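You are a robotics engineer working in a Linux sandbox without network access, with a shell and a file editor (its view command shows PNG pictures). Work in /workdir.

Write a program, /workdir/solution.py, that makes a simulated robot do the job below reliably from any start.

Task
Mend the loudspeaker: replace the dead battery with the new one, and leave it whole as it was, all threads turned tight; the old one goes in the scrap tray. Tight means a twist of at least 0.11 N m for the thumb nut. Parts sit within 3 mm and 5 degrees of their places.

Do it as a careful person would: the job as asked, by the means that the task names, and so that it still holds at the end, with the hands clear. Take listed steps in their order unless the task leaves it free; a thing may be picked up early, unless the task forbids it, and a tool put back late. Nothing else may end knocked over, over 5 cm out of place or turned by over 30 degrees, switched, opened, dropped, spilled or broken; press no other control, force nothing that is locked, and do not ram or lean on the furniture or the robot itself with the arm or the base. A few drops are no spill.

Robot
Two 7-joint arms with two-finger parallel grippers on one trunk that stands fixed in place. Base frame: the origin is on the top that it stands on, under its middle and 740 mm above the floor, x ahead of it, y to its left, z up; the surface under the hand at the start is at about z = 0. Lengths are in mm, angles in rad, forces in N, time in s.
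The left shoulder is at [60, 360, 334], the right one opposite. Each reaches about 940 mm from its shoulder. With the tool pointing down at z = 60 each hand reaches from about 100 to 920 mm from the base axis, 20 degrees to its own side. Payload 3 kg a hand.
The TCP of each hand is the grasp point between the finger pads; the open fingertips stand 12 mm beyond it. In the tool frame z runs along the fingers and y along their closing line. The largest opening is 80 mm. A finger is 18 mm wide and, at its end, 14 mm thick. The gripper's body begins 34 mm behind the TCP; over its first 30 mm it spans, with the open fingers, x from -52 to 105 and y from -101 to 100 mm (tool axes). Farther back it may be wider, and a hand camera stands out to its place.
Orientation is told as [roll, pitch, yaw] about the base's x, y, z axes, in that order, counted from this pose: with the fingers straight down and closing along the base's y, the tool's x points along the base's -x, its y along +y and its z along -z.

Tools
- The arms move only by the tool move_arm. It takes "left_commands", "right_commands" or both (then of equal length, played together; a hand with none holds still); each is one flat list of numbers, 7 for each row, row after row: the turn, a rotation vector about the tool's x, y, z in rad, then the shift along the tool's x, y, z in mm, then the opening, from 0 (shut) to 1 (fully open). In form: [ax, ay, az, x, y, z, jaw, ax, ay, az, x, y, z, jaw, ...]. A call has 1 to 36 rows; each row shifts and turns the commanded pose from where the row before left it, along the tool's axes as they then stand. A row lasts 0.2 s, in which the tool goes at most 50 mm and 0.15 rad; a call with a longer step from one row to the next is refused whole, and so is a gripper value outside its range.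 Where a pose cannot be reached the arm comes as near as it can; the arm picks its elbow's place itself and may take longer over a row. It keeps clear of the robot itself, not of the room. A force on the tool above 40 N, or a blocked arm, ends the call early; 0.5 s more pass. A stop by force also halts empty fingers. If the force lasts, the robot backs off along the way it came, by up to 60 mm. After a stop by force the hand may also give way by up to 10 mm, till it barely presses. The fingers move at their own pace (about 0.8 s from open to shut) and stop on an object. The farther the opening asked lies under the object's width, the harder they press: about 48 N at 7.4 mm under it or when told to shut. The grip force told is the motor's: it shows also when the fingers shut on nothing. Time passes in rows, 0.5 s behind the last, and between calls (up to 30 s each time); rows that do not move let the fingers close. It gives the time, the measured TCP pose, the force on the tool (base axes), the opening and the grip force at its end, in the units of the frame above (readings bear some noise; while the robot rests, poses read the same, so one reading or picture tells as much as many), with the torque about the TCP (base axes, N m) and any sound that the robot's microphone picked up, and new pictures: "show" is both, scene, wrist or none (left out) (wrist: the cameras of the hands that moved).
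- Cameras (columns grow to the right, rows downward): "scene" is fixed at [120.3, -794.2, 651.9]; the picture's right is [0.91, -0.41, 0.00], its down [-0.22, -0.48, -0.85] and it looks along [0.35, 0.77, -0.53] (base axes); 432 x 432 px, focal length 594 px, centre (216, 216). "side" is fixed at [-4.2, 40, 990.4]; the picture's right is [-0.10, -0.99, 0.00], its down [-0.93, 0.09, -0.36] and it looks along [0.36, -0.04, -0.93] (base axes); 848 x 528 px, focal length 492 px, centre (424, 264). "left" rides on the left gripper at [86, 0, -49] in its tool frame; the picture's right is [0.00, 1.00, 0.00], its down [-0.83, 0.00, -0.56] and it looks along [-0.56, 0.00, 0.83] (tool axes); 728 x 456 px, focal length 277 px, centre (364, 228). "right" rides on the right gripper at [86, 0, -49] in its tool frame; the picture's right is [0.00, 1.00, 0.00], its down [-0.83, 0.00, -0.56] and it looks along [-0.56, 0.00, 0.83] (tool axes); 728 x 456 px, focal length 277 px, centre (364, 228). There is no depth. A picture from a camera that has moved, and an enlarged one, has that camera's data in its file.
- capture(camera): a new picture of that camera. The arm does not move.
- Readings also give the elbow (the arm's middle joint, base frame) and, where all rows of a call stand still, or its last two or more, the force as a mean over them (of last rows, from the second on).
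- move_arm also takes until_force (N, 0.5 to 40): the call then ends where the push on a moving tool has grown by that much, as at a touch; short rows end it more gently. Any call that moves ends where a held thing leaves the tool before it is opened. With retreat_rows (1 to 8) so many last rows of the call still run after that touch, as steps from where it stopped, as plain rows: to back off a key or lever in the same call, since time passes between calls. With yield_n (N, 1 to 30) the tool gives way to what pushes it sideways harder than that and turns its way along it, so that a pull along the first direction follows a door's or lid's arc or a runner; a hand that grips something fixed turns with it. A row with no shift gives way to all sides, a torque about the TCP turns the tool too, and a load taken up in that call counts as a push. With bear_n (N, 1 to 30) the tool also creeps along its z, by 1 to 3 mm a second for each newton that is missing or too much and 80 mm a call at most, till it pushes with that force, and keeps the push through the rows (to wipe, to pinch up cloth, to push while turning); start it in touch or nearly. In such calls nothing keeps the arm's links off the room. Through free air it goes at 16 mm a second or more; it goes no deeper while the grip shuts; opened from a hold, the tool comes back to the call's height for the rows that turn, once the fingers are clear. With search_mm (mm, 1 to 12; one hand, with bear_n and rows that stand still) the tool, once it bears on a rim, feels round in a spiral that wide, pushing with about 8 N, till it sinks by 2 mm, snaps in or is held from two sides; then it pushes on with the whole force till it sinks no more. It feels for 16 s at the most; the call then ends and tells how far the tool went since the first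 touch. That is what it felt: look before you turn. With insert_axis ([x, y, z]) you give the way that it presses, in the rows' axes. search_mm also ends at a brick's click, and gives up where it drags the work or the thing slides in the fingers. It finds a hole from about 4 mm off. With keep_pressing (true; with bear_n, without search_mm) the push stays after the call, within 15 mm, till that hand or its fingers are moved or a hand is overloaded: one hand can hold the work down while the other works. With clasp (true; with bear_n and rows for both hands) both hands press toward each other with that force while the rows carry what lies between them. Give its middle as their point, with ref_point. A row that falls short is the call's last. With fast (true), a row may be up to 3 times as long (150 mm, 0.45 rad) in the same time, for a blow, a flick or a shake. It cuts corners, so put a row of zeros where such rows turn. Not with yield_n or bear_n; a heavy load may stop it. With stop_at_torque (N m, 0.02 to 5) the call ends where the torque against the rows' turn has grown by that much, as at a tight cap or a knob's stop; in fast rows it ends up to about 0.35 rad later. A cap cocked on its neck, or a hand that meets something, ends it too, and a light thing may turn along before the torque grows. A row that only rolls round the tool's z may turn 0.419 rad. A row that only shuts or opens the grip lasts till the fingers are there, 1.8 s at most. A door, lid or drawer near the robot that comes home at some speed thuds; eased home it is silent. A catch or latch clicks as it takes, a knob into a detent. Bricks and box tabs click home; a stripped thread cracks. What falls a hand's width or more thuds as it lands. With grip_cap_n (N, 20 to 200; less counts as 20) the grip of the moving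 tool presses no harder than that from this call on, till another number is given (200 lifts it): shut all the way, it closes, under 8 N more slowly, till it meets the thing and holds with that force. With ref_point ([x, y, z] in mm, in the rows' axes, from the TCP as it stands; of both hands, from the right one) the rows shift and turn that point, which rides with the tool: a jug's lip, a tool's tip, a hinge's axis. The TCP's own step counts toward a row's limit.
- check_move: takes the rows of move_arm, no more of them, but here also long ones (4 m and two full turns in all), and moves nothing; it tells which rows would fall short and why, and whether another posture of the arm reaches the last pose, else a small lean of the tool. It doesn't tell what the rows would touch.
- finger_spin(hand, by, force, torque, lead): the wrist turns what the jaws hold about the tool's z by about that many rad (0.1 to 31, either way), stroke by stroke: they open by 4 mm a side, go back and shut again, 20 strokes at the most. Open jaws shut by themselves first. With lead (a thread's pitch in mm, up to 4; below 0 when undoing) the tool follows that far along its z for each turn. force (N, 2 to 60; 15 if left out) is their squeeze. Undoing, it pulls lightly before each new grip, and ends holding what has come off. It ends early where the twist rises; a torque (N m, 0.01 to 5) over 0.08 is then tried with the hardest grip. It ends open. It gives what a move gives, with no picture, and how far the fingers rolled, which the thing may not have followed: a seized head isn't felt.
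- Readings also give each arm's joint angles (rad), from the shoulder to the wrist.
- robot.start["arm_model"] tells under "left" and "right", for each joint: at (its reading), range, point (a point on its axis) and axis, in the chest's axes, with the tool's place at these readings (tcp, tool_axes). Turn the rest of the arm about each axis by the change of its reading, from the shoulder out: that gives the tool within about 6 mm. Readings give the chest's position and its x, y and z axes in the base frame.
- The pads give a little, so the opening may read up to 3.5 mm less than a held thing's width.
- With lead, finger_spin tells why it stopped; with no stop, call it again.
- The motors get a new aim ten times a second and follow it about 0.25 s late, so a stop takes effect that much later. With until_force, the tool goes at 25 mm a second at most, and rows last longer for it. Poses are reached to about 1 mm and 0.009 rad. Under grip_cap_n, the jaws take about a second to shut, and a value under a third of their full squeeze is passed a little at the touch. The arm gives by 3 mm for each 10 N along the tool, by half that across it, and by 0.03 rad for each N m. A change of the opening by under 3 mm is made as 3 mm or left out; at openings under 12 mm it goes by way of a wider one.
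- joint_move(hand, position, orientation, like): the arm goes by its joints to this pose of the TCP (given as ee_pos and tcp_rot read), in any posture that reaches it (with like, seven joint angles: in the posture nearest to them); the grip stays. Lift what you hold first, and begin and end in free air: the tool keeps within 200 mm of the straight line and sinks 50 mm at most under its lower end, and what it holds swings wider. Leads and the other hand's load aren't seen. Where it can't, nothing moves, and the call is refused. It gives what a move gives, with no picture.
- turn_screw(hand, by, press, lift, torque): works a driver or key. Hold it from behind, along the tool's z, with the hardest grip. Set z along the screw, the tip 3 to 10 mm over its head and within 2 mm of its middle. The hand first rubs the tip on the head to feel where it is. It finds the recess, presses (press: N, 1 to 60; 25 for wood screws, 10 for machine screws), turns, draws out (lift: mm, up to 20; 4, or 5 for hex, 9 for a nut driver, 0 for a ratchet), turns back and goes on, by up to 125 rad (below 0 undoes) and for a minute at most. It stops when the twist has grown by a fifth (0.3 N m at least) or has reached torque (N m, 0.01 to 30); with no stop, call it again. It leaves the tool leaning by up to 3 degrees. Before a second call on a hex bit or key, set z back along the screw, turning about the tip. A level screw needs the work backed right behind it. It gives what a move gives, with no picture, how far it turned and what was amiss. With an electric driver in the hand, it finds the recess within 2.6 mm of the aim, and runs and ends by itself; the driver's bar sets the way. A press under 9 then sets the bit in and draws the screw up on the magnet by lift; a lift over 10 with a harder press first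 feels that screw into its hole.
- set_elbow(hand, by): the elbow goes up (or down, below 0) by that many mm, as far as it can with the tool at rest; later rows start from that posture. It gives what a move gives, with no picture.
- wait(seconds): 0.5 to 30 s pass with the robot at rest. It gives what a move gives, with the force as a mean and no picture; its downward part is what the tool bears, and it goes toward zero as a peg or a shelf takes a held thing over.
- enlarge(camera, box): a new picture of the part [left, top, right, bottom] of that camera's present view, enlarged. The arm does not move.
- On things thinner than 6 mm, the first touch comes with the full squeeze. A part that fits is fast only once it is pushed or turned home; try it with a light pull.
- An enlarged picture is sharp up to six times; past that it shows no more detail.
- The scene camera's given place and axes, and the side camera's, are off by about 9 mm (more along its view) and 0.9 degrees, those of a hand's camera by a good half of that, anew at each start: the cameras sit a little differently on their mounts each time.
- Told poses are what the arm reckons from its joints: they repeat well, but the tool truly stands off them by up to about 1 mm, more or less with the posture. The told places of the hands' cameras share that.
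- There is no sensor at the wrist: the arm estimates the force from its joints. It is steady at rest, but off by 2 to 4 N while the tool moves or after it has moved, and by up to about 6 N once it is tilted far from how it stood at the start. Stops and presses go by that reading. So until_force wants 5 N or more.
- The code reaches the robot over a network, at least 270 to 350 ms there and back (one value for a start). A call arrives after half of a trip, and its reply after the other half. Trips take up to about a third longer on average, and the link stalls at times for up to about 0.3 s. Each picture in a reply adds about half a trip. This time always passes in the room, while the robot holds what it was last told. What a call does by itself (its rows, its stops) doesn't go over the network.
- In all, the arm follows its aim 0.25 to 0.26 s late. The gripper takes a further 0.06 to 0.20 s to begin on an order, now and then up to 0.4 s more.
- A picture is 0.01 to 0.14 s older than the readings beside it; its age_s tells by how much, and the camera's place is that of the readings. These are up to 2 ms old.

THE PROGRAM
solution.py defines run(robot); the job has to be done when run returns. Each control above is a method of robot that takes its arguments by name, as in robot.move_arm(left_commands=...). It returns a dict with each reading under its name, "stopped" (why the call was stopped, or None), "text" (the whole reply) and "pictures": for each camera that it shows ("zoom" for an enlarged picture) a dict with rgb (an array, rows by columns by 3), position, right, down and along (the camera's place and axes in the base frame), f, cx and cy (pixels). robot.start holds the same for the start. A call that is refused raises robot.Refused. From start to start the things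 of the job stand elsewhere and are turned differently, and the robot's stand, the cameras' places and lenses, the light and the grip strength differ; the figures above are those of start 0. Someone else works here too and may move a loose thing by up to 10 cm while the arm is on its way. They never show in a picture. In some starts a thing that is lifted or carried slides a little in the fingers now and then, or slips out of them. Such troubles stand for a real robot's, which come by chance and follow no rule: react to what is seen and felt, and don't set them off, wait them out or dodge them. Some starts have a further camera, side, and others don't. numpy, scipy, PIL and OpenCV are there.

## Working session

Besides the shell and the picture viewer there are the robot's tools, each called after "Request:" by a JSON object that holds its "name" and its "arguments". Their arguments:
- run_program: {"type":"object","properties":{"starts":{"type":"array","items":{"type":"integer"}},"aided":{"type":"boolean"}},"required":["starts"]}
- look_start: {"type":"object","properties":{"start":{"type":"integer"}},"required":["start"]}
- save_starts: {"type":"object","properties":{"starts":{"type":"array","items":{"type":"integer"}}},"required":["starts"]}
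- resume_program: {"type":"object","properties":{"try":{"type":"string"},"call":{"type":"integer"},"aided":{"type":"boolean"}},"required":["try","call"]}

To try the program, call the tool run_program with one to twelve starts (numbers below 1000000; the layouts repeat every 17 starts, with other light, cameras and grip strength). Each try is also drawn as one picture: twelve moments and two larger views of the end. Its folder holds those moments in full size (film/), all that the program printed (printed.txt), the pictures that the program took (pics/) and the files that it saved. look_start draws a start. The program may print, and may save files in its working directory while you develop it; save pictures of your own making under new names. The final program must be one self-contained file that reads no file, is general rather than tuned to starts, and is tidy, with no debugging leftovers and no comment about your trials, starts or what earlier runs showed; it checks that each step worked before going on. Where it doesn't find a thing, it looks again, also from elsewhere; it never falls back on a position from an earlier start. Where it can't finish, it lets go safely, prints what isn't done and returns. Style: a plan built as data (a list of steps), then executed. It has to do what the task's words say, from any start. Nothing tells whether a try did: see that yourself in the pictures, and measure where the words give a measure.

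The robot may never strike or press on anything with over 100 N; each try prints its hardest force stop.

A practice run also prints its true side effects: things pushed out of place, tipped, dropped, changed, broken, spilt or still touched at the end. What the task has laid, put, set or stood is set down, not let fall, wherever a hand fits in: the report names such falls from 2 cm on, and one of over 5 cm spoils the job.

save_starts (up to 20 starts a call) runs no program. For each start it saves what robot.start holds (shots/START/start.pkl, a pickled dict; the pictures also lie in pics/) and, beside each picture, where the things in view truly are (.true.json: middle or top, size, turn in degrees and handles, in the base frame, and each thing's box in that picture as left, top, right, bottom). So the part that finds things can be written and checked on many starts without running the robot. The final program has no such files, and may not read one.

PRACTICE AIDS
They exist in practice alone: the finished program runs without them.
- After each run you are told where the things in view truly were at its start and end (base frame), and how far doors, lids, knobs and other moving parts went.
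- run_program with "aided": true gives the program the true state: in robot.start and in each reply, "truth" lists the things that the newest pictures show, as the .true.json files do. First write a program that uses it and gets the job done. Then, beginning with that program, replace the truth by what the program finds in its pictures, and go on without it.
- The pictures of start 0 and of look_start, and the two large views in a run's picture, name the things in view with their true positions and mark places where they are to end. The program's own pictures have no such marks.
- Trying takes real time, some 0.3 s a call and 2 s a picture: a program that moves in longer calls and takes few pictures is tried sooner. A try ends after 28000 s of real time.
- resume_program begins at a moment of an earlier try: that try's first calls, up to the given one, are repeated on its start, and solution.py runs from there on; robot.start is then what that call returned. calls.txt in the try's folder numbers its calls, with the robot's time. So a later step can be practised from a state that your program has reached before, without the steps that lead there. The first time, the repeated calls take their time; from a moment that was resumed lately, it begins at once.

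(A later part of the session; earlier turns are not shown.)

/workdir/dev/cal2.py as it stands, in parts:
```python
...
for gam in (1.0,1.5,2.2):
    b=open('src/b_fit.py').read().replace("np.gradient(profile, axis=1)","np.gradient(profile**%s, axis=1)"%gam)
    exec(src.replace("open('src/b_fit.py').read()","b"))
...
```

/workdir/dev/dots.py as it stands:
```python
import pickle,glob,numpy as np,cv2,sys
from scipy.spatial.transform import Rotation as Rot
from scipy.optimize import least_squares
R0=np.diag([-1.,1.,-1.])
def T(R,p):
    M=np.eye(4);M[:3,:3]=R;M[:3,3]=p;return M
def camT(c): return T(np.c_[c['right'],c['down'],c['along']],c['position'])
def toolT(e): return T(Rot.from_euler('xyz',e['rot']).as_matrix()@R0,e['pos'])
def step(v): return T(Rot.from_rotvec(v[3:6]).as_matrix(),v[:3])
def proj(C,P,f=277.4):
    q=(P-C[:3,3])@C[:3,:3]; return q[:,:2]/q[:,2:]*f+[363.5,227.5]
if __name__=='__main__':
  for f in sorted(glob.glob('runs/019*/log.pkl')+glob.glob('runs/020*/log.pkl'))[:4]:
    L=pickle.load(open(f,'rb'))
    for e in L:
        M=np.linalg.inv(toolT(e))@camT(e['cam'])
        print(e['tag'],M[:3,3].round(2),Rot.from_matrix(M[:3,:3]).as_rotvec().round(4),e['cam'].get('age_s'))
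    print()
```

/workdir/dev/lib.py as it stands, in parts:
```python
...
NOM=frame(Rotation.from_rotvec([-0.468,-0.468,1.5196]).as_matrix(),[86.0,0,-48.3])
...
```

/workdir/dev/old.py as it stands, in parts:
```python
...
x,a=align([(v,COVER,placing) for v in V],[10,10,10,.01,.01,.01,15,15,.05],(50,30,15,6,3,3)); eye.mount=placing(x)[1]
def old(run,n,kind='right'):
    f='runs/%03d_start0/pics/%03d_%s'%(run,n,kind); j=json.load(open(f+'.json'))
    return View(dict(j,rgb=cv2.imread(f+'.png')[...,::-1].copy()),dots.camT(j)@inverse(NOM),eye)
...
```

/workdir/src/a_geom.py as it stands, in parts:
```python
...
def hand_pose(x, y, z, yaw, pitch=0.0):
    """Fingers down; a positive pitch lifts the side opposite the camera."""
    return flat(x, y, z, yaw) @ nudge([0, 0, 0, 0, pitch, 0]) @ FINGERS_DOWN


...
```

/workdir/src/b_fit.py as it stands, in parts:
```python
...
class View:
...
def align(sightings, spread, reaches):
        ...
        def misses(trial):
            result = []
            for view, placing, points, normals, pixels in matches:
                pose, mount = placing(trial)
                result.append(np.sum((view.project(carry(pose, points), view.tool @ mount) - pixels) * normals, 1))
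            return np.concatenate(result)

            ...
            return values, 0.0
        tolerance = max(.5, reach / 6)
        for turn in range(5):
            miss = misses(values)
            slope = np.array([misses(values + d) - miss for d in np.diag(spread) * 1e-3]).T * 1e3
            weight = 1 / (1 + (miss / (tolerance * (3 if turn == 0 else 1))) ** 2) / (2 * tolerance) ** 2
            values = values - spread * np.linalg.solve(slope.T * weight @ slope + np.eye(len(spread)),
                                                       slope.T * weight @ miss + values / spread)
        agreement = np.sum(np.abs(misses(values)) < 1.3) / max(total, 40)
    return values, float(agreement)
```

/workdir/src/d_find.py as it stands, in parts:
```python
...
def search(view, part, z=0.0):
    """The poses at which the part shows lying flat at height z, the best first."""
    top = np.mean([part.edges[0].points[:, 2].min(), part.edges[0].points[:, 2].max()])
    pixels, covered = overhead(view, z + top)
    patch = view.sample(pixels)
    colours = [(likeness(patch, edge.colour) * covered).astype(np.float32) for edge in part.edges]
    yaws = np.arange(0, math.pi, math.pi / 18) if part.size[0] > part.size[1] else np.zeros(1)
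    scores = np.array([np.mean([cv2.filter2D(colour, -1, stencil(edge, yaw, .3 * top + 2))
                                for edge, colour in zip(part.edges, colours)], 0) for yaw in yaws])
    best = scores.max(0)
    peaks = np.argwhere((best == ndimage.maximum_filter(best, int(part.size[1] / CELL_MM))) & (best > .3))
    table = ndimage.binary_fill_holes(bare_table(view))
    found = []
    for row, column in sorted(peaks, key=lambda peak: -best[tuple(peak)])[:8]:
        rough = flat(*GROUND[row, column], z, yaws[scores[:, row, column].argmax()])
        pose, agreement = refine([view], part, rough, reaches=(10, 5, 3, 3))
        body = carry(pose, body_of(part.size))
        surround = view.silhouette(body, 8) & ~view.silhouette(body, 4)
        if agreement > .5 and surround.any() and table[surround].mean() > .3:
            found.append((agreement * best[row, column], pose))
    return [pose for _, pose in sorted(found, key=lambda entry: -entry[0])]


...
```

View /workdir/v/a.png

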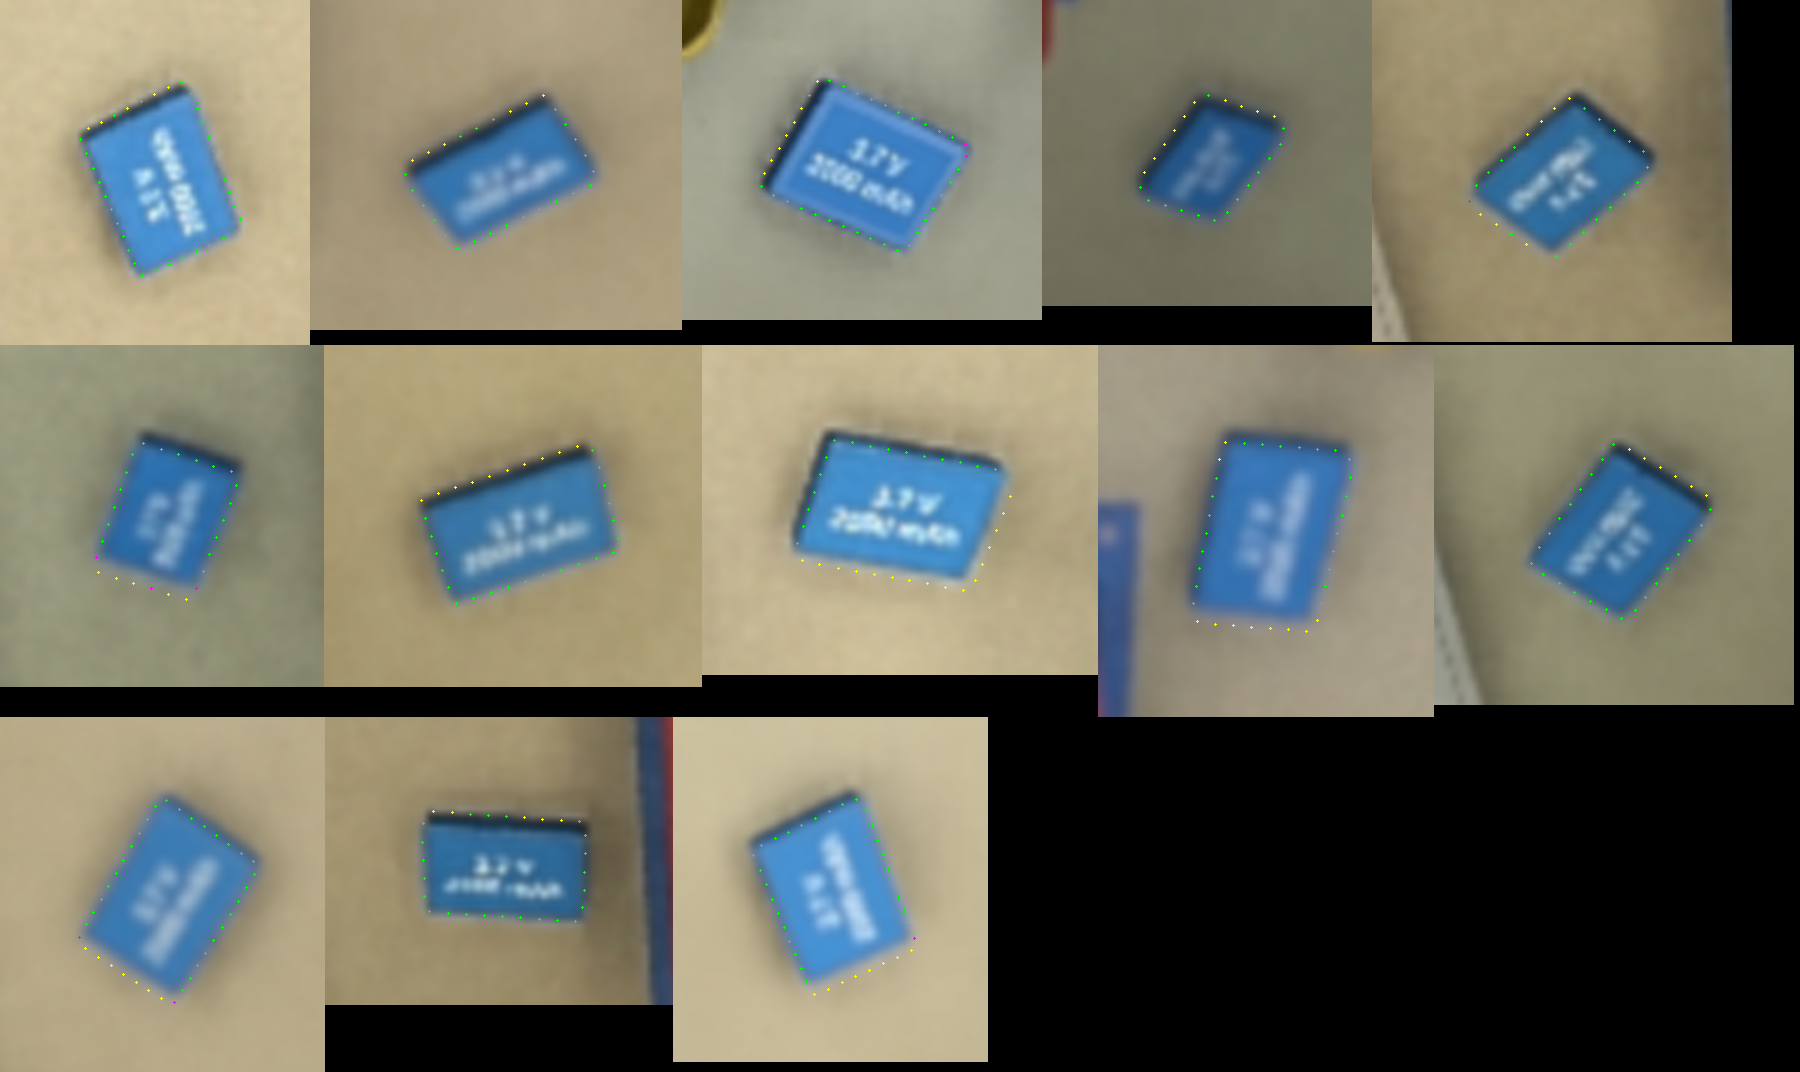

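```bash
cd /workdir; python - <<'E'
import re
s=open('src/b_fit.py').read()
s=s.replace("agreement = np.sum(np.abs(misses(values)) < 1.3) / max(total, 40)","agreement = np.sum(np.abs(misses(values)) < .45 * reach) / max(total, 24)")
open('src/b_fit.py','w').write(s)
s=open('src/d_find.py').read()
s=s.replace("reaches=(10, 5, 3, 3))\n        body","reaches=(10, 6, 5))\n        body")
open('src/d_find.py','w').write(s)
E
python dev/t_find.py
```

```text
019_start17 cover [([-2.8, 1.8], -0.0)] 0.24 bat [([-0.5, 0.4], 1.1), ([133.2, 55.0], 62.5), ([100.3, 54.3], 62.2)] tray [([1.5, 0.2], 0.3)] false [1, 0, 0, 4, 0, 0, 0, 2] label [0.76, 0.48]
020_start18 cover [([-0.3, 8.8], 0.0)] 0.21 bat [([0.3, 2.1], 5.0), ([131.9, -117.0], -35.1), ([99.1, -117.0], -35.1)] tray [([1.7, -0.6], -0.1)] false [1, 0, 0, 2, 0, 0, 0, 1] label [0.72, -0.0]
020_start22 cover [([-3.8, 1.9], -0.0)] 0.2 bat [([0.3, -1.0], 0.6), ([150.8, 101.0], 22.0)] tray [([1.0, -2.2], 0.3)] false [1, 0, 0, 5, 0, 0, 0, 1] label [0.82, 0.73]
020_start25 cover [([3.8, 8.6], -0.5)] 0.21 bat [([-2.4, 3.2], 3.7), ([75.4, -248.3], -66.0)] tray [([0.3, 1.6], -1.1)] false [0, 0, 0, 2, 0, 0, 0, 1] label [0.57, -0.15]
020_start26 cover [([1.7, -15.8], -0.1)] 0.36 bat [([1.3, 1.9], -2.7), ([-78.4, -112.9], -44.0), ([-111.5, -112.9], -44.1)] tray [([1.6, -1.1], -0.2)] false [2, 0, 0, 4, 0, 0, 0, 0] label [0.59, 0.28]
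020_start27 cover [([-2.9, 2.6], 0.5)] 0.22 bat [([2.8, 3.2], 0.9), ([-122.4, -116.1], -67.2)] tray [([0.4, -1.2], 0.1)] false [0, 0, 0, 4, 0, 0, 0, 1] label [0.39, -0.13]
020_start29 cover [([8.8, 1.6], -0.0)] 0.2 bat [([-0.7, 2.6], 0.2), ([154.2, -46.4], -20.6), ([121.3, -46.5], -21.3)] tray [([1.3, 1.3], -0.1)] false [1, 0, 0, 4, 0, 0, 0, 5] label [0.75, 0.4]
020_start31 cover [([-3.1, 7.4], -0.4)] 0.23 bat [([-0.3, 3.4], 0.2), ([132.0, 6.6], 9.8), ([98.8, 6.1], 10.1)] tray [([1.6, 0.8], -0.5)] false [3, 0, 0, 3, 0, 0, 0, 0] label [0.8, 0.33]
020_start32 cover [([-4.4, 5.0], 0.4)] 0.23 bat [([-1.5, 3.9], -0.0)] tray [([-0.1, 2.1], -0.2)] false [1, 0, 0, 2, 0, 0, 0, 1] label [0.33, 0.17]
020_start33 cover [([0.8, -6.5], -0.4)] 0.22 bat [([1.5, 0.7], -0.4), ([-112.8, -76.2], -51.0), ([-145.8, -76.2], -51.2)] tray [([1.5, -2.0], -0.3)] false [0, 0, 0, 4, 0, 0, 0, 1] label [0.47, 0.41]
020_start38 cover [([-7.2, 0.7], -0.4)] 0.21 bat [([1.0, 1.8], -0.2)] tray [([1.6, 0.1], 0.4)] false [0, 0, 0, 5, 0, 0, 0, 0] label [0.21, 0.13]
020_start40 cover [([-2.8, 4.6], 0.2)] 0.22 bat [([0.8, 3.0], -3.8), ([-101.4, -103.6], 4.9)] tray [([1.6, -0.6], 0.1)] false [1, 0, 0, 4, 0, 0, 0, 0] label [0.7, 0.54]
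021_start0/ cover [([-6.1, 5.2], -0.2)] 0.2 bat [([-0.8, 1.7], 0.9)] tray [([2.0, -0.6], 0.1)] false [0, 0, 0, 2, 0, 0, 0, 2] label [0.59, 0.29]
carve 1.3905785083770752
```

View /workdir/v/a.png

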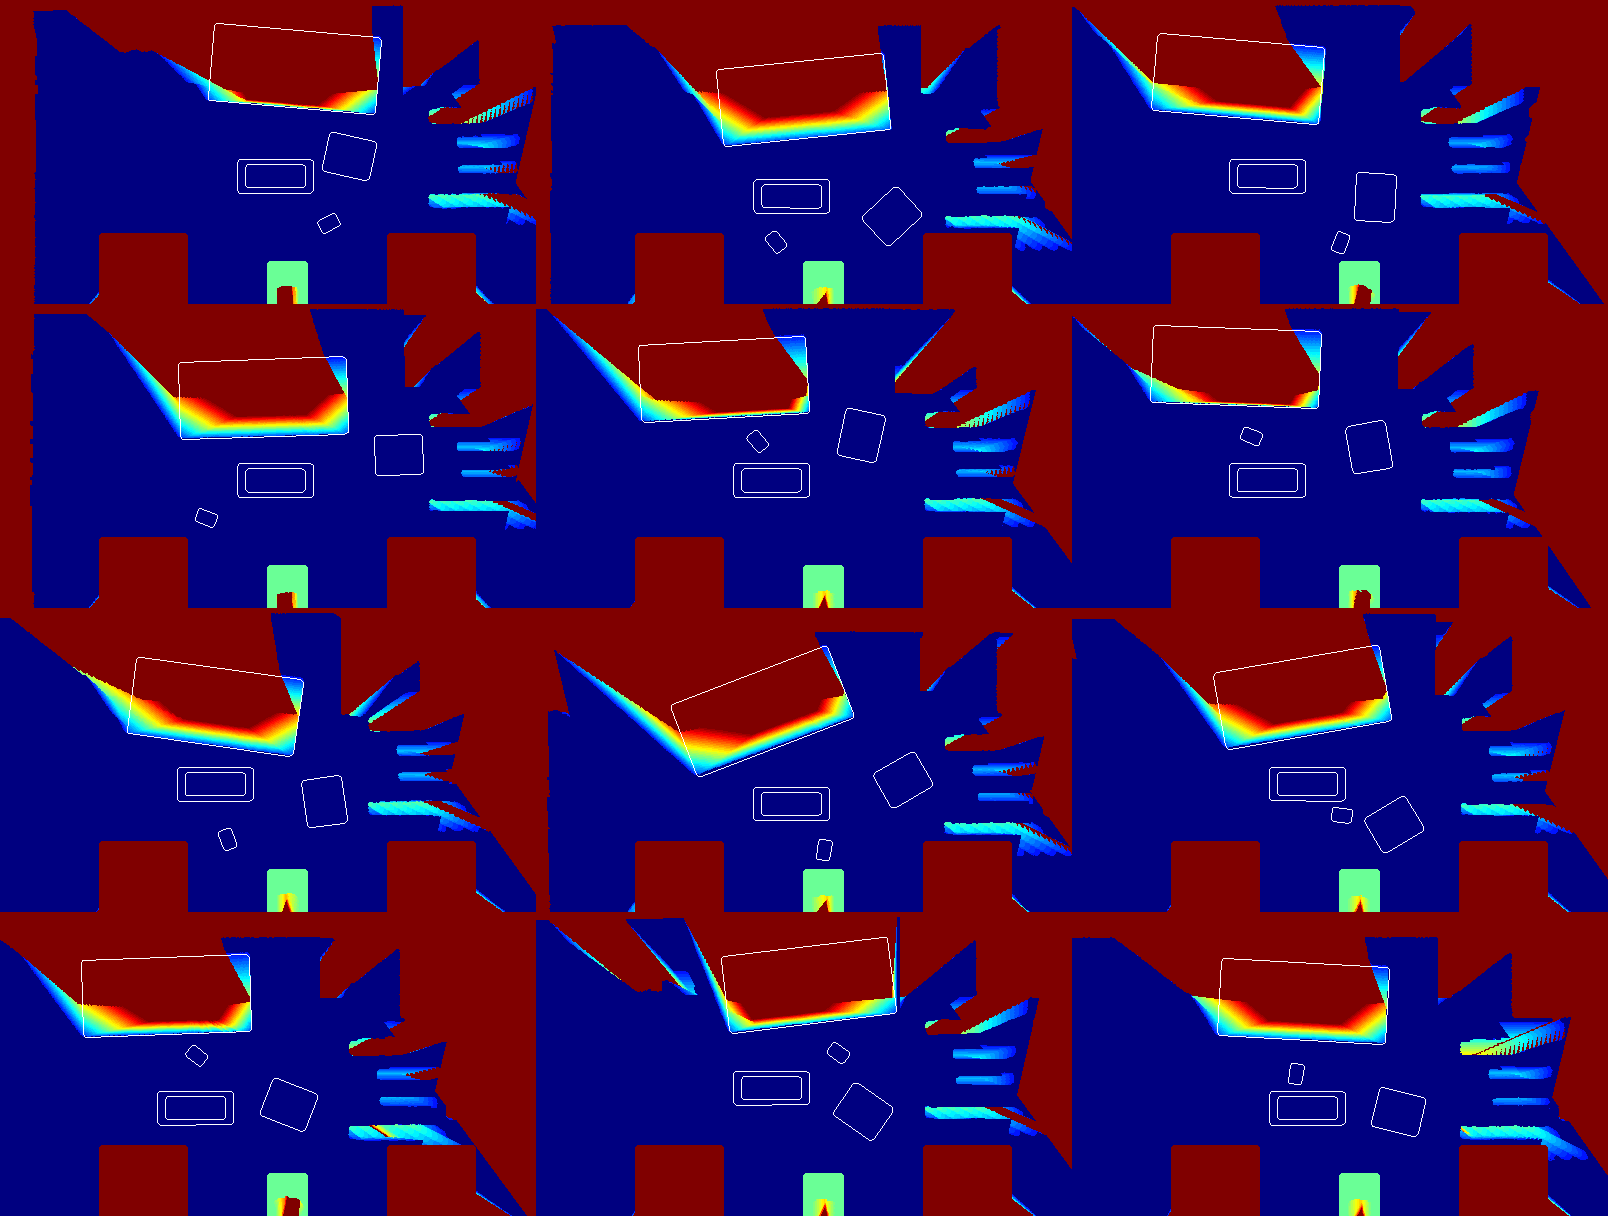

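```bash
cd /workdir; ls runs; ls runs/014_start0 runs/018*; for r in runs/00[3-9]* runs/01[0-8]*; do echo "== $r $(wc -l < $r/calls.txt) $(grep -c pop $r/printed.txt)"; done; head -c 1500 runs/009_start0/calls.txt
```

```text
002_start0
003_start0
004_start0
005_start0
006_start0
007_start0
008_start0
009_start0
010_start0
011_start0
012_start0
013_start0
014_start0
015_start0
016_start0
017_start0
018_start17
018_start18
018_start22
018_start25
018_start26
018_start27
018_start29
018_start31
018_start32
018_start33
019_start17
020_start18
020_start22
020_start25
020_start26
020_start27
020_start29
020_start31
020_start32
020_start33
020_start38
020_start40
021_start0
runs/014_start0:
calls.txt
film
film.png
pics
printed.txt
solution.py

runs/018_start17:
calls.txt
film
film.png
pics
printed.txt
solution.py

runs/018_start18:
calls.txt
film
film.png
pics
printed.txt
solution.py

runs/018_start22:
calls.txt
film
film.png
pics
printed.txt
solution.py

runs/018_start25:
calls.txt
film
film.png
pics
printed.txt
solution.py

runs/018_start26:
calls.txt
film
film.png
pics
printed.txt
solution.py

runs/018_start27:
calls.txt
film
film.png
pics
printed.txt
solution.py

runs/018_start29:
calls.txt
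film
film.png
pics
printed.txt
solution.py

runs/018_start31:
calls.txt
film
film.png
pics
printed.txt
solution.py

runs/018_start32:
calls.txt
film
film.png
pics
printed.txt
solution.py

runs/018_start33:
calls.txt
film
film.png
pics
printed.txt
solution.py
== runs/003_start0 17 0
== runs/004_start0 17 0
== runs/005_start0 18 2
== runs/006_start0 32 0
== runs/007_start0 21 0
== runs/008_start0 17 1
== runs/009_start0 30 0
== runs/010_start0 35 0
== runs/011_start0 37 0
== runs/012_start0 56 0
== runs/013_start0 80 0
== runs/014_start0 110 0
== runs/015_start0 155 0
== runs/016_start0 179 0
== runs/017_start0 185 0
== runs/018_start17 5 0
== runs/018_start18 5 0
== runs/018_start22 5 0
== runs/018_start25 5 0
== runs/018_start26 5 0
== runs/018_start27 5 0
== runs/018_start29 5 0
== runs/018_start31 5 0
== runs/018_start32 5 0
== runs/018_start33 5 0
1 3.3 s move_arm
2 5.1 s move_arm
3 8.3 s move_arm
4 9.7 s move_arm
5 10.8 s move_arm
6 11.8 s move_arm
7 14.3 s move_arm
8 15.8 s move_arm
9 17.2 s move_arm
10 18.7 s move_arm
11 20.1 s move_arm
12 21.5 s move_arm
13 23.0 s move_arm
14 24.4 s move_arm
15 25.9 s move_arm
16 27.3 s move_arm
17 28.8 s move_arm
18 30.4 s move_arm
19 32.2 s move_arm
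20 33.9 s move_arm
21 35.1 s move_arm
22 37.2 s move_arm
23 39.4 s move_arm
24 40.7 s move_arm
25 42.3 s move_arm
26 45.7 s move_arm
27 46.2 s enlarge
28 46.7 s enlarge
29 48.8 s move_arm
30 49.3 s enlarge
```

```bash
cd /workdir; for r in 008 015 017; do echo "=== $r"; sed -n '/^def run/,$p' runs/${r}_start0/solution.py; done; grep -v TRUE runs/008_start0/printed.txt | cut -c1-220 | head -30; echo; cut -c1-230 runs/017_start0/printed.txt | head -60
```

```text
=== 008
def run(robot):
    R=Arm(robot,'right',0.55)
    R.rel([0,0,0],still=2)
    R.rel([2,0,0],still=2);R.rel([1.5,0,0],still=2);R.rel([1.5,0,0],still=2)
    for i in range(14):
        r=R.rel([0,0,0.7],still=2)
        if 'pop' in r['text']: break
    r=R.rel([0,0,0],still=2,show='scene'); truth(r,'cover','shell')
=== 015
def run(robot):
    R=Arm(robot,'right',0.3)
    R.go([330,215,85],Ryaw(0),show='wrist'); R.go([330,215,14.6]); R.go(jaw=0.04,still=3); R.rel([0,0,65])
    R.go([318.5,30.5,72],show='wrist'); R.rel([0,0,-32],until_force=8,n=14); R.go(jaw=0.3,still=2); r=R.rel([0,0,40],show='wrist'); truth(r,'board','shell')
    R.go([399.6,199.6,90],Ryaw(H),jaw=0.72,show='wrist'); R.go([399.6,199.6,21.2]); R.go(jaw=0.48,still=3); R.rel([0,0,65])
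    R.go([318,30,78],show='wrist'); R.rel([0,0,-32],until_force=8,n=14); R.go(jaw=0.72,still=2); r=R.rel([0,0,40],show='wrist'); truth(r,'plate','shell')
    R.go([250,-61,80],jaw=0.36,show='wrist'); R.go([250,-61,13.5]); R.go(jaw=0.1,still=3); R.rel([0,0,65])
    R.go([318,-28,76],Ryaw(math.pi),show='wrist'); R.go([318,-28,70],Ryaw(4.4)); R.rel([0,0,-10],until_force=6,n=8,show='wrist'); R.jaw=0.33; r=R.go(still=2,show='wrist'); truth(r,'nut')
    for i in range(10):
        if own_stroke(R,4.0,0.5,0.1,0.33,stop_at_torque=0.2): break
    r=robot.wait(seconds=1); R.take(r); R.rep('wait'); truth(robot.capture(camera='right'),'nut','shell')
=== 017
def run(robot):
    R=Arm(robot,'right',0.1)
    R.go(jaw=0.33,still=1); R.go([318.3,-28,60],Ryaw(2.5)); R.go(jaw=0.0,still=1); nut(robot)
    R.rel(rv=[0,0,0.8],n=8); nut(robot)
    for T in (0.06,0.1,0.15,0.2,0.3,0.45):
        R.rel(rv=[0,0,-0.9],n=30,stop_at_torque=T); print('   T',T); nut(robot)
    R.go(jaw=0.33,still=1); R.go([318.3,-28,60],Ryaw(1.5)); R.go(jaw=0.0,still=1); nut(robot)
    for T in (0.06,0.1,0.15,0.2,0.3):
        r=R.rel(rv=[0,0,0.3],n=15,stop_at_torque=T); print('   undo T',T); nut(robot)
        if not r['stopped']: break
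rel t 15.8 [317.7, 30.2, 45.3] [-0.007, -0.001, 1.571] F [1.7, -1.1, -0.8] T [0.06, 0.11, -0.01] w 57.4 47.5
rel t 17.2 [318.6, 29.7, 45.2] [-0.007, -0.001, 1.569] F [-1.4, 0.9, -1.1] T [0.07, 0.15, -0.08] w 57.4 48.1
rel t 18.7 [318.7, 29.8, 45.3] [-0.003, -0.002, 1.569] F [-4.3, -1.4, 0.3] T [0.1, 0.22, -0.1] w 57.4 47.9
rel t 20.1 [319.0, 29.8, 45.4] [0.002, -0.002, 1.571] F [-9.1, -2.7, 1.8] T [0.11, 0.38, -0.1] w 57.4 47.3
rel t 21.5 [319.0, 29.9, 45.4] [0.002, -0.002, 1.571] F [-9.1, -2.5, 1.8] T [0.1, 0.38, -0.1] w 57.4 48.1
rel t 23.0 [319.1, 29.9, 45.5] [0.003, -0.002, 1.571] F [-7.6, 1.0, -1.9] T [0.08, 0.42, -0.09] w 57.4 48.2
rel t 24.4 [319.0, 29.9, 45.5] [0.002, -0.002, 1.571] F [-4.6, 0.9, -5.0] T [0.1, 0.39, -0.06] w 57.4 48.2
rel t 25.9 [319.0, 29.9, 45.5] [0.002, -0.002, 1.571] F [-4.8, 0.8, -4.8] T [0.11, 0.39, -0.06] w 57.4 48.4
rel t 27.3 [319.8, 30.0, 48.2] [0.0, -0.002, 1.573] F [-4.8, 0.1, -1.4] T [0.1, 0.23, -0.14] w 57.4 48.2
      ['heard: pop']
rel t 28.8 [319.8, 30.0, 48.2] [0.0, -0.002, 1.573] F [-4.8, 0.2, -1.4] T [0.09, 0.24, -0.14] w 57.4 48.2

go None t 560.8 [318.2, -28.0, 58.5] [0.0, -0.003, 2.51] F [0.9, -0.7, 1.1] T [0.29, 0.16, -0.07] w 26.9 0.1
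go [318.3 -28.   60. ] t 561.8 [317.8, -28.0, 61.6] [0.0, -0.004, 2.503] F [1.3, -0.7, -0.1] T [0.13, 0.21, -0.07] w 26.9 0.0
go None t 563.2 [318.1, -28.0, 61.6] [0.0, -0.004, 2.494] F [1.8, -0.7, -0.1] T [0.15, 0.13, -0.07] w 17.0 47.9
       [('b nut', [317.0, -28.0, 51.0], -89.0, 0), ('shell', [318.0, 30.0, 28.0], -90.0, 0)]
rel t 566.2 [318.1, -27.5, 61.9] [0.002, 0.002, -2.987] F [0.4, -1.0, -0.3] T [0.14, 0.0, -0.04] w 17.0 47.3
       [('b nut', [317.0, -28.0, 52.0], -43.0, 0), ('shell', [317.0, 30.0, 28.0], -90.0, 0)]
rel t 573.3 [318.3, -27.6, 61.6] [0.0, -0.002, 2.707] F [2.2, -2.1, -2.5] T [0.15, 0.26, 0.0] w 17.0 47.8
      ['stopped in row 21 (right hand): the torque grew by the amount asked; the commanded pose is now the measured one']
   T 0.06
       [('b nut', [318.0, -28.0, 51.0], -76.0, 0), ('shell', [318.0, 30.0, 28.0], -90.0, 0)]
rel t 578.5 [318.0, -27.9, 61.6] [0.0, -0.002, 2.292] F [-0.1, 0.0, -1.5] T [0.13, 0.03, -0.08] w 17.0 47.6
      ['stopped in row 15 (right hand): the torque grew by the amount asked; the commanded pose is now the measured one']
   T 0.1
       [('b nut', [318.0, -28.0, 51.0], -100.0, 0), ('shell', [318.0, 30.0, 28.0], -90.0, 0)]
rel t 580.4 [318.2, -28.0, 61.6] [0.0, -0.001, 2.249] F [-0.1, 0.5, -1.8] T [-0.04, 0.02, -0.08] w 17.0 47.7
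      ['stopped in row 3 (right hand): the torque grew by the amount asked; the commanded pose is now the measured one']
   T 0.15
       [('b nut', [318.0, -28.0, 51.0], -102.0, 0), ('shell', [318.0, 30.0, 28.0], -90.0, 0)]
rel t 586.7 [317.7, -28.3, 61.5] [0.0, -0.004, 1.822] F [-0.9, -2.1, -1.3] T [0.21, 0.03, -0.04] w 16.3 47.9
      ['stopped in row 16 (right hand): the torque grew by the amount asked; the commanded pose is now the measured one']
   T 0.2
       [('b nut', [318.0, -28.0, 51.0], -110.0, 0), ('shell', [318.0, 30.0, 28.0], -90.0, 0)]
rel t 588.6 [317.6, -28.1, 61.5] [0.0, -0.003, 1.785] F [-1.6, -2.6, -1.7] T [0.27, -0.12, -0.07] w 16.3 48.2
      ['stopped in row 3 (right hand): the torque grew by the amount asked; the commanded pose is now the measured one']
   T 0.3
       [('b nut', [318.0, -28.0, 51.0], -110.0, 0), ('shell', [318.0, 30.0, 28.0], -90.0, 0)]
rel t 598.7 [317.4, -27.6, 61.6] [0.0, -0.007, 0.896] F [-0.5, -1.8, 0.5] T [0.32, 0.11, 0.14] w 17.0 48.2
   T 0.45
       [('b nut', [318.0, -28.0, 51.0], -110.0, 0), ('shell', [318.0, 30.0, 28.0], -90.0, 0)]
go None t 600.6 [317.5, -27.6, 61.6] [0.0, -0.007, 0.886] F [0.0, -1.9, 0.5] T [0.29, 0.16, -0.02] w 26.9 0.0
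go [318.3 -28.   60. ] t 602.6 [318.7, -27.9, 60.2] [-0.001, -0.005, 1.503] F [1.2, 0.0, -1.6] T [-0.02, 0.23, 0.01] w 26.9 0.1
go None t 604.1 [318.5, -27.9, 60.1] [-0.001, -0.005, 1.503] F [1.0, 0.4, -1.9] T [-0.01, 0.19, 0.02] w 17.0 48.4
       [('b nut', [318.0, -28.0, 51.0], -110.0, 0), ('shell', [318.0, 30.0, 28.0], -90.0, 0)]
rel t 605.9 [318.4, -28.0, 60.1] [-0.004, -0.006, 1.517] F [0.0, -0.7, -1.3] T [0.08, 0.09, 0.01] w 17.0 48.4
      ['stopped in row 3 (right hand): the torque grew by the amount asked; the commanded pose is now the measured one']
   undo T 0.06
       [('b nut', [318.0, -28.0, 51.0], -109.0, 0), ('shell', [318.0, 30.0, 28.0], -90.0, 0)]
rel t 607.6 [318.3, -28.0, 60.1] [-0.003, -0.005, 1.532] F [-0.1, -1.2, -0.3] T [0.03, 0.09, 0.02] w 17.0 48.3
      ['stopped in row 3 (right hand): the torque grew by the amount asked; the commanded pose is now the measured one']
   undo T 0.1
       [('b nut', [318.0, -28.0, 51.0], -108.0, 0), ('shell', [318.0, 30.0, 28.0], -90.0, 0)]
rel t 611.7 [318.5, -28.0, 60.1] [-0.003, -0.005, 1.675] F [-0.6, -1.8, -0.1] T [0.15, 0.04, -0.1] w 17.0 48.1
      ['stopped in row 8 (right hand): the torque grew by the amount asked; the commanded pose is now the measured one']
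   undo T 0.15
       [('b nut', [318.0, -28.0, 51.0], -100.0, 0), ('shell', [318.0, 30.0, 28.0], -90.0, 0)]
rel t 616.9 [318.6, -27.9, 60.2] [-0.004, -0.005, 1.974] F [0.2, 0.2, -2.0] T [-0.08, 0.09, -0.08] w 17.0 47.8
   undo T 0.2
       [('b nut', [318.0, -28.0, 51.0], -83.0, 0), ('shell', [318.0, 30.0, 28.0], -90.0, 0)]
```

```bash
cd /workdir; sed -n '/^def run/,$p' runs/016_start0/solution.py;  cut -c1-230 runs/016_start0/printed.txt | tail -42
```

```text
def run(robot):
    R=Arm(robot,'right',0.1)
    for i in range(8):
        R.rel(rv=[0,0,-0.008],still=3)
    truth(robot.capture(camera='right'),'nut','shell')
    R.rel(rv=[0,0,-0.3],n=15,still=3)
    truth(robot.capture(camera='right'),'nut','shell')
    for i in range(8):
        R.rel(rv=[0,0,0.012],still=3)
    truth(robot.capture(camera='right'),'nut','shell')
    R.rel(rv=[0,0,0.5],n=10,still=3)
    truth(robot.capture(camera='right'),'nut','shell')
    r=R.spin(by=2,lead=0.8,torque=0.2)
    truth(robot.capture(camera='right'),'nut','shell')
rel t 561.0 [319.0, -28.0, 57.8] [0.002, 0.0, 2.503] F [-0.1, -1.0, 0.7] T [0.04, 0.01, -0.08] w 17.0 47.5
rel t 562.6 [318.9, -28.2, 58.5] [0.004, 0.0, 2.496] F [-0.2, -0.5, 0.3] T [0.03, 0.02, -0.09] w 17.0 47.2
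rel t 564.2 [318.8, -28.3, 58.0] [-0.002, 0.0, 2.489] F [-0.8, -0.3, 0.1] T [-0.05, 0.02, 0.0] w 17.0 47.3
rel t 565.9 [318.8, -28.4, 58.5] [0.0, 0.001, 2.48] F [-0.7, -0.8, 0.0] T [0.0, 0.0, -0.06] w 17.0 46.9
rel t 567.5 [319.2, -27.9, 58.1] [0.004, 0.002, 2.473] F [-0.8, -3.6, 0.3] T [0.02, 0.07, 0.0] w 17.0 47.0
rel t 569.1 [318.4, -28.0, 58.3] [-0.003, 0.0, 2.466] F [0.4, -1.9, 0.4] T [0.14, 0.15, -0.04] w 17.0 47.8
rel t 570.7 [318.4, -28.0, 58.2] [-0.003, 0.0, 2.459] F [0.6, -2.0, 0.0] T [0.23, 0.14, 0.0] w 17.0 47.3
rel t 572.4 [318.4, -28.1, 58.3] [-0.004, 0.0, 2.447] F [0.5, -2.0, 0.1] T [0.16, 0.13, 0.06] w 17.0 47.3
    TRUE thumb nut [251.0, -20.0, 5.0] [18.0, 17.0, 10.0] 79.0 0 [0.0, 10.0] 
    TRUE thumb nut [317.0, -27.0, 53.0] [18.0, 17.0, 10.0] -92.0 1 [48.0, 58.0] 
    TRUE speaker back shell [318.0, 30.0, 29.0] [150.0, 58.0, 50.0] -90.0 1 [3.0, 54.0] 
rel t 577.3 [318.3, -28.3, 58.7] [0.004, -0.003, 2.148] F [-0.8, -1.3, -2.7] T [0.02, 0.06, -0.11] w 16.8 46.3
    TRUE thumb nut [251.0, -20.0, 5.0] [18.0, 17.0, 10.0] 79.0 0 [0.0, 10.0] 
    TRUE thumb nut [317.0, -27.0, 53.0] [18.0, 17.0, 10.0] -104.0 1 [48.0, 58.0] 
    TRUE speaker back shell [318.0, 30.0, 29.0] [150.0, 58.0, 50.0] -90.0 1 [3.0, 55.0] 
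rel t 579.5 [318.7, -28.0, 58.3] [0.003, -0.004, 2.155] F [0.4, -1.2, -2.7] T [0.06, 0.05, -0.15] w 16.8 46.8
rel t 581.1 [319.0, -28.0, 58.5] [0.002, -0.005, 2.161] F [1.0, -1.3, -2.5] T [0.08, -0.03, -0.18] w 16.8 46.9
rel t 582.7 [319.0, -28.3, 59.0] [0.002, -0.002, 2.173] F [1.6, -1.9, -2.7] T [0.04, 0.06, -0.29] w 16.8 47.1
rel t 584.4 [318.6, -27.8, 58.8] [0.002, -0.002, 2.187] F [1.2, -2.1, -2.3] T [0.06, -0.07, -0.2] w 16.8 46.3
rel t 586.0 [318.7, -27.8, 58.7] [0.0, -0.003, 2.201] F [0.6, -1.4, -1.7] T [0.07, -0.07, -0.18] w 16.8 46.3
rel t 587.6 [319.0, -27.9, 58.4] [-0.002, -0.004, 2.209] F [0.1, -0.8, -1.3] T [0.03, -0.09, -0.09] w 16.8 46.7
rel t 589.3 [319.1, -28.0, 58.3] [-0.004, -0.003, 2.224] F [-0.1, -0.6, -1.6] T [0.01, -0.05, -0.1] w 16.8 46.6
rel t 590.9 [319.1, -28.1, 58.8] [-0.002, -0.002, 2.239] F [-0.4, -1.0, -1.7] T [-0.1, 0.01, -0.12] w 16.8 47.0
    TRUE thumb nut [251.0, -20.0, 5.0] [18.0, 17.0, 10.0] 79.0 0 [0.0, 10.0] 
    TRUE thumb nut [318.0, -27.0, 53.0] [18.0, 17.0, 10.0] -99.0 1 [48.0, 58.0] 
    TRUE speaker back shell [318.0, 30.0, 29.0] [150.0, 58.0, 50.0] -90.0 1 [3.0, 55.0] 
rel t 594.9 [318.6, -27.7, 58.3] [0.0, -0.002, 2.742] F [0.2, -0.5, -3.2] T [0.1, 0.01, -0.1] w 16.8 46.7
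    TRUE thumb nut [251.0, -20.0, 5.0] [18.0, 17.0, 10.0] 79.0 0 [0.0, 10.0] 
    TRUE thumb nut [317.0, -28.0, 52.0] [18.0, 17.0, 10.0] -70.0 1 [48.0, 57.0] 
    TRUE speaker back shell [317.0, 30.0, 28.0] [150.0, 58.0, 50.0] -90.0 1 [3.0, 54.0] 
spin {'by': 2, 'lead': 0.8, 'torque': 0.2} t 603.9 [318.1, -28.2, 58.1] [0.0, 0.002, 0.738] F [-0.3, -0.1, -1.0] T [0.01, 0.07, -0.01] w 28.2 0.0
      ['fingers rolled: 2.007', 'strokes: 2']
    TRUE thumb nut [251.0, -20.0, 5.0] [18.0, 17.0, 10.0] 79.0 0 [0.0, 10.0] 
    TRUE thumb nut [318.0, -28.0, 51.0] [18.0, 17.0, 10.0] -110.0 0 [47.0, 56.0] 
    TRUE speaker back shell [318.0, 30.0, 28.0] [150.0, 58.0, 50.0] -90.0 0 [3.0, 53.0] 
```

```bash
cd /workdir; sed -n '/^def own_stroke/,/^def run/p' runs/015_start0/solution.py; grep -v "TRUE" runs/015_start0/printed.txt | cut -c1-200 | sed -n '16,50p'; cat dev/dots.py | head -12
```

```text
def own_stroke(R,a,dz,shut,openj,**kw):
    n=int(math.ceil(abs(a)/0.41))
    rows=[[0,0,0,0,0,0,shut]]+[[0,0,a/n,0,0,dz/n,shut]]*n+[[0]*6+[shut]]
    r=R.take(R.robot.move_arm(right_commands=[float(x) for q in rows for x in q],**kw)); R.rep('stroke')
    if r['stopped']: return True
    rows=[[0,0,0,0,0,0,openj]]+[[0,0,-a/n,0,0,0,openj]]*n
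    r=R.take(R.robot.move_arm(right_commands=[float(x) for q in rows for x in q],show='wrist')); truth(r,'nut')
def run(robot):
go None t 464.4 [318.6, 29.8, 46.0] [-0.004, 0.0, 1.569] F [0.6, -1.3, -0.5] T [0.14, 0.09, 0.05] w 58.1 0.0
rel t 466.1 [318.6, 30.9, 86.8] [-0.002, 0.0, 1.569] F [-1.5, -0.8, -0.3] T [0.14, -0.21, -0.13] w 58.1 0.0
go [250 -61  80] t 467.7 [250.2, -60.6, 80.8] [-0.005, -0.004, 1.567] F [-0.7, -0.3, -1.0] T [-0.05, 0.03, -0.08] w 29.1 0.1
go [250.  -61.   13.5] t 469.1 [249.7, -60.3, 15.2] [-0.005, 0.0, 1.571] F [-0.4, -0.2, 2.3] T [0.08, -0.12, -0.04] w 29.1 0.6
go None t 471.1 [250.6, -60.8, 14.5] [-0.005, -0.002, 1.571] F [-1.1, -0.7, 4.2] T [-0.07, 0.06, 0.0] w 16.3 42.6
rel t 472.6 [250.7, -60.7, 79.3] [0.0, 0.003, 1.569] F [2.3, -1.1, -2.2] T [0.04, 0.34, -0.14] w 16.3 42.6
go [318 -28  76] t 475.9 [318.7, -27.1, 77.0] [0.0, 0.0, 3.138] F [1.5, -1.5, 0.7] T [0.08, 0.26, 0.0] w 16.3 42.3
go [318 -28  70] t 479.4 [318.4, -27.6, 70.8] [-0.002, -0.003, -1.889] F [-0.9, -0.7, 0.6] T [0.07, -0.05, -0.03] w 16.3 42.5
rel t 481.7 [318.7, -27.4, 66.2] [0.005, -0.004, -1.888] F [0.7, -1.6, 1.5] T [0.14, 0.28, 0.0] w 16.3 42.3
      ["stopped in row 7 (right hand): the force on the tool changed by as much as was asked; the commanded pose now lies on the row's line, as far along as the tool got"]
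go None t 483.6 [318.7, -27.4, 66.2] [0.005, -0.004, -1.888] F [1.1, -1.4, 1.0] T [0.09, 0.21, 0.0] w 26.4 0.0
stroke t 487.2 [318.0, -27.9, 66.7] [0.0, -0.002, 0.396] F [-2.6, -2.2, 5.2] T [0.01, -0.07, -0.12] w 16.2 35.5
stroke t 494.6 [318.1, -28.0, 65.1] [0.002, -0.002, 0.391] F [1.0, -2.8, 3.9] T [0.06, 0.3, -0.05] w 17.0 41.0
stroke t 501.7 [318.5, -27.8, 64.7] [0.002, -0.001, 0.394] F [-1.6, -1.5, 3.0] T [-0.04, 0.03, -0.14] w 16.6 42.6
stroke t 508.7 [318.3, -27.7, 64.0] [0.002, -0.002, 0.4] F [0.2, -1.9, 7.4] T [-0.03, 0.26, -0.14] w 16.3 42.5
stroke t 519.6 [319.0, -27.9, 61.5] [0.002, 0.001, 0.396] F [0.3, 0.8, 3.7] T [-0.08, 0.17, -0.02] w 17.0 39.0
stroke t 526.8 [318.6, -27.7, 60.6] [0.002, 0.002, 0.398] F [-3.6, -0.2, 6.0] T [-0.06, 0.09, 0.07] w 16.5 41.3
stroke t 534.2 [318.1, -27.8, 60.2] [0.002, 0.0, 0.4] F [-4.1, -2.4, 6.3] T [0.25, 0.08, -0.01] w 16.5 35.9
stroke t 541.6 [319.1, -27.6, 58.8] [0.002, 0.003, 0.398] F [-2.7, -2.4, 5.9] T [0.16, 0.2, -0.09] w 17.0 47.2
stroke t 549.5 [318.6, -27.6, 58.0] [0.004, 0.0, 0.4] F [-2.7, -1.9, 5.6] T [0.11, 0.08, -0.06] w 16.5 41.5
stroke t 556.3 [319.2, -28.2, 57.2] [0.0, -0.002, 2.522] F [0.9, -1.4, 2.0] T [0.24, 0.04, -0.01] w 17.0 47.2
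      ['stopped in row 8 (right hand): the torque grew by the amount asked; the commanded pose is now the measured one']
wait t 558.1 [319.1, -28.2, 57.2] [0.0, -0.003, 2.511] F [-0.1, -0.8, 0.7] T [0.14, 0.09, 0.06] w 17.0 47.4
import pickle,glob,numpy as np,cv2,sys
from scipy.spatial.transform import Rotation as Rot
from scipy.optimize import least_squares
R0=np.diag([-1.,1.,-1.])
def T(R,p):
    M=np.eye(4);M[:3,:3]=R;M[:3,3]=p;return M
def camT(c): return T(np.c_[c['right'],c['down'],c['along']],c['position'])
def toolT(e): return T(Rot.from_euler('xyz',e['rot']).as_matrix()@R0,e['pos'])
def step(v): return T(Rot.from_rotvec(v[3:6]).as_matrix(),v[:3])
def proj(C,P,f=277.4):
    q=(P-C[:3,3])@C[:3,:3]; return q[:,:2]/q[:,2:]*f+[363.5,227.5]
if __name__=='__main__':
```

```bash
cd /workdir; python - <<'E'
exec(open('dev/lib.py').read())
P=hand_pose(0,0,0,QUARTER,.3)@NOM
print(P.round(2))
E
cat > dev/t_b.py <<'E'
exec(open('dev/old.py').read().split("if __name__")[0])
ims=[cv2.imread('runs/%03d_start0/pics/%03d_right.png'%k) for k in ((9,34),(13,106),(14,119),(14,141))]
cv2.imwrite('v/a.png',np.vstack([np.hstack(ims[:2]),np.hstack(ims[2:])]))
E
python dev/t_b.py
```

```text
[[ -1.    -0.    -0.    -0.  ]
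 [ -0.     0.96   0.29 -67.89]
 [  0.     0.29  -0.96  71.56]
 [  0.     0.     0.     1.  ]]Traceback (most recent call last):
  File "/workdir/dev/t_b.py", line 1, in <module>
    exec(open('dev/old.py').read().split("if __name__")[0])
    ~~~~^^^^^^^^^^^^^^^^^^^^^^^^^^^^^^^^^^^^^^^^^^^^^^^^^^^
  File "<string>", line 2
    exec(open('dev/cal.py').read().split("
                                         ^
SyntaxError: unterminated string literal (detected at line 2)
```

View /workdir/v/a.png

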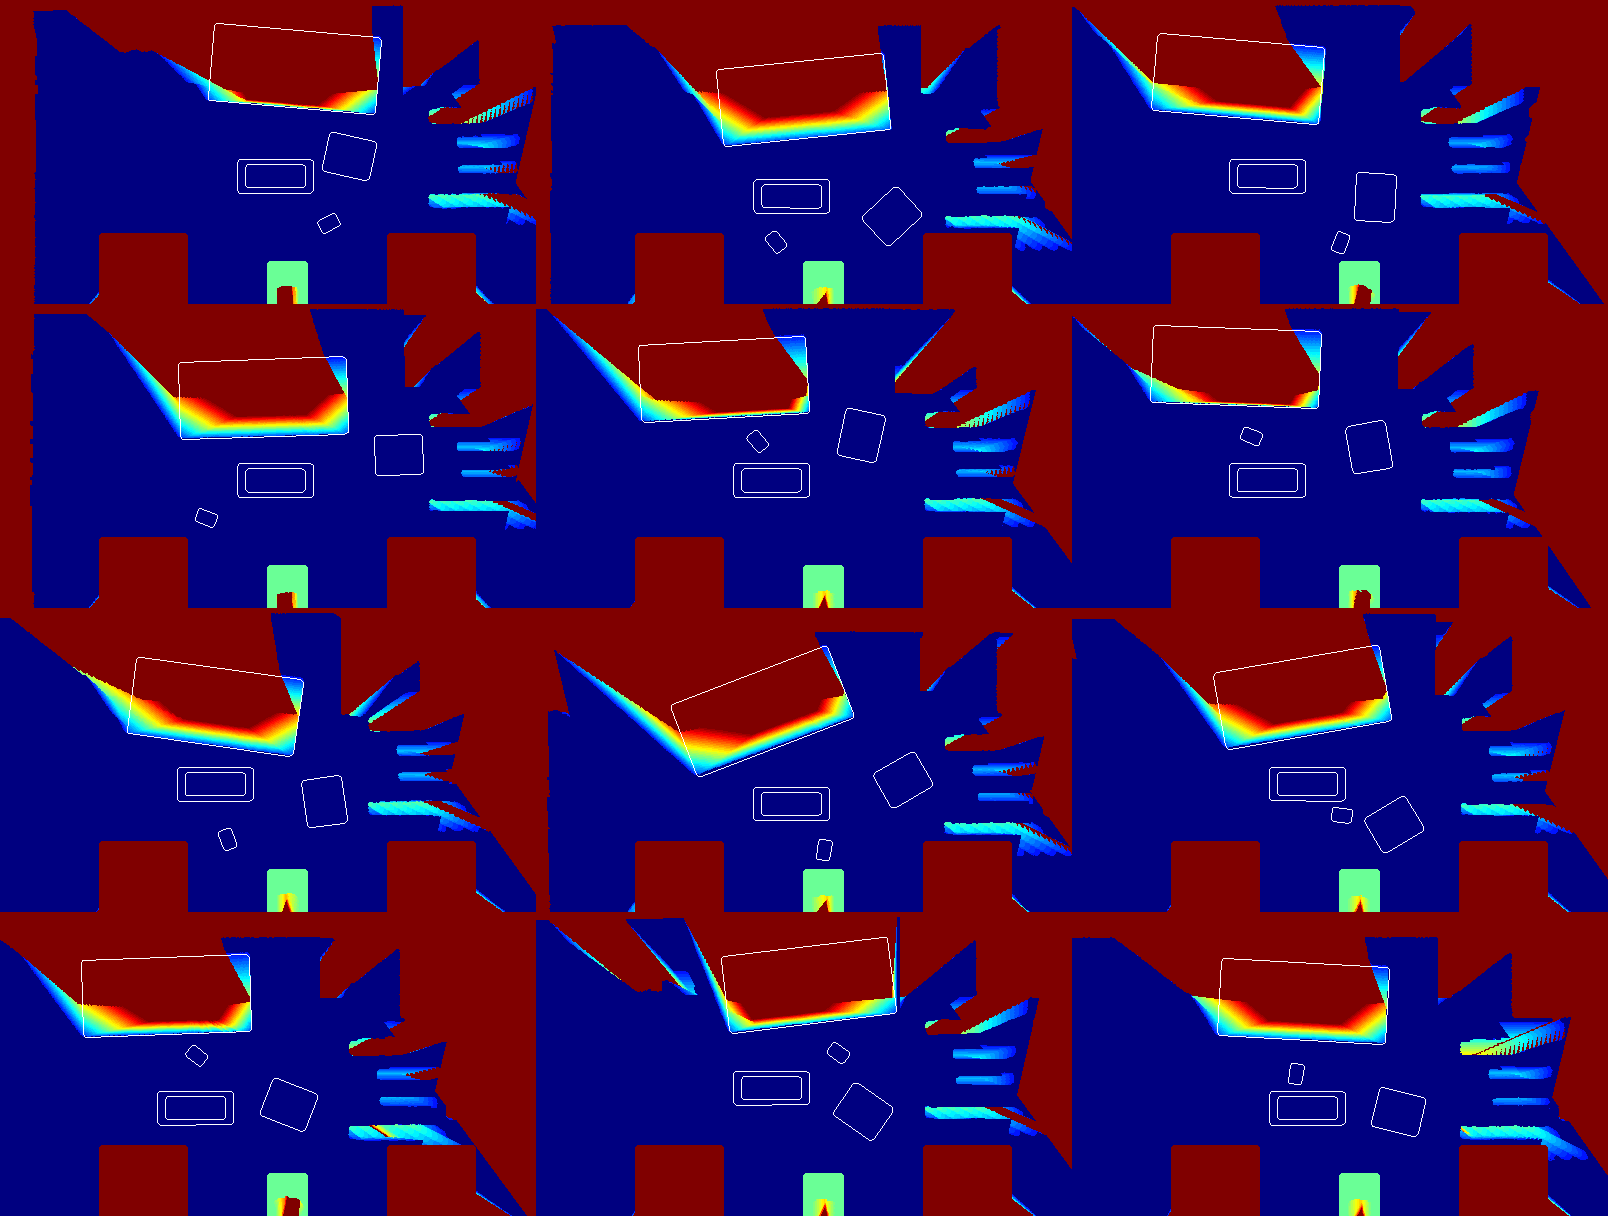

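```bash
cd /workdir; python - <<'E'
import cv2,numpy as np
ims=[cv2.imread('runs/%03d_start0/pics/%03d_right.png'%k) for k in ((9,34),(13,106),(14,119),(14,141))]
cv2.imwrite('v/a.png',np.vstack([np.hstack(ims[:2]),np.hstack(ims[2:])]))
E
```

```text
(no output)
```

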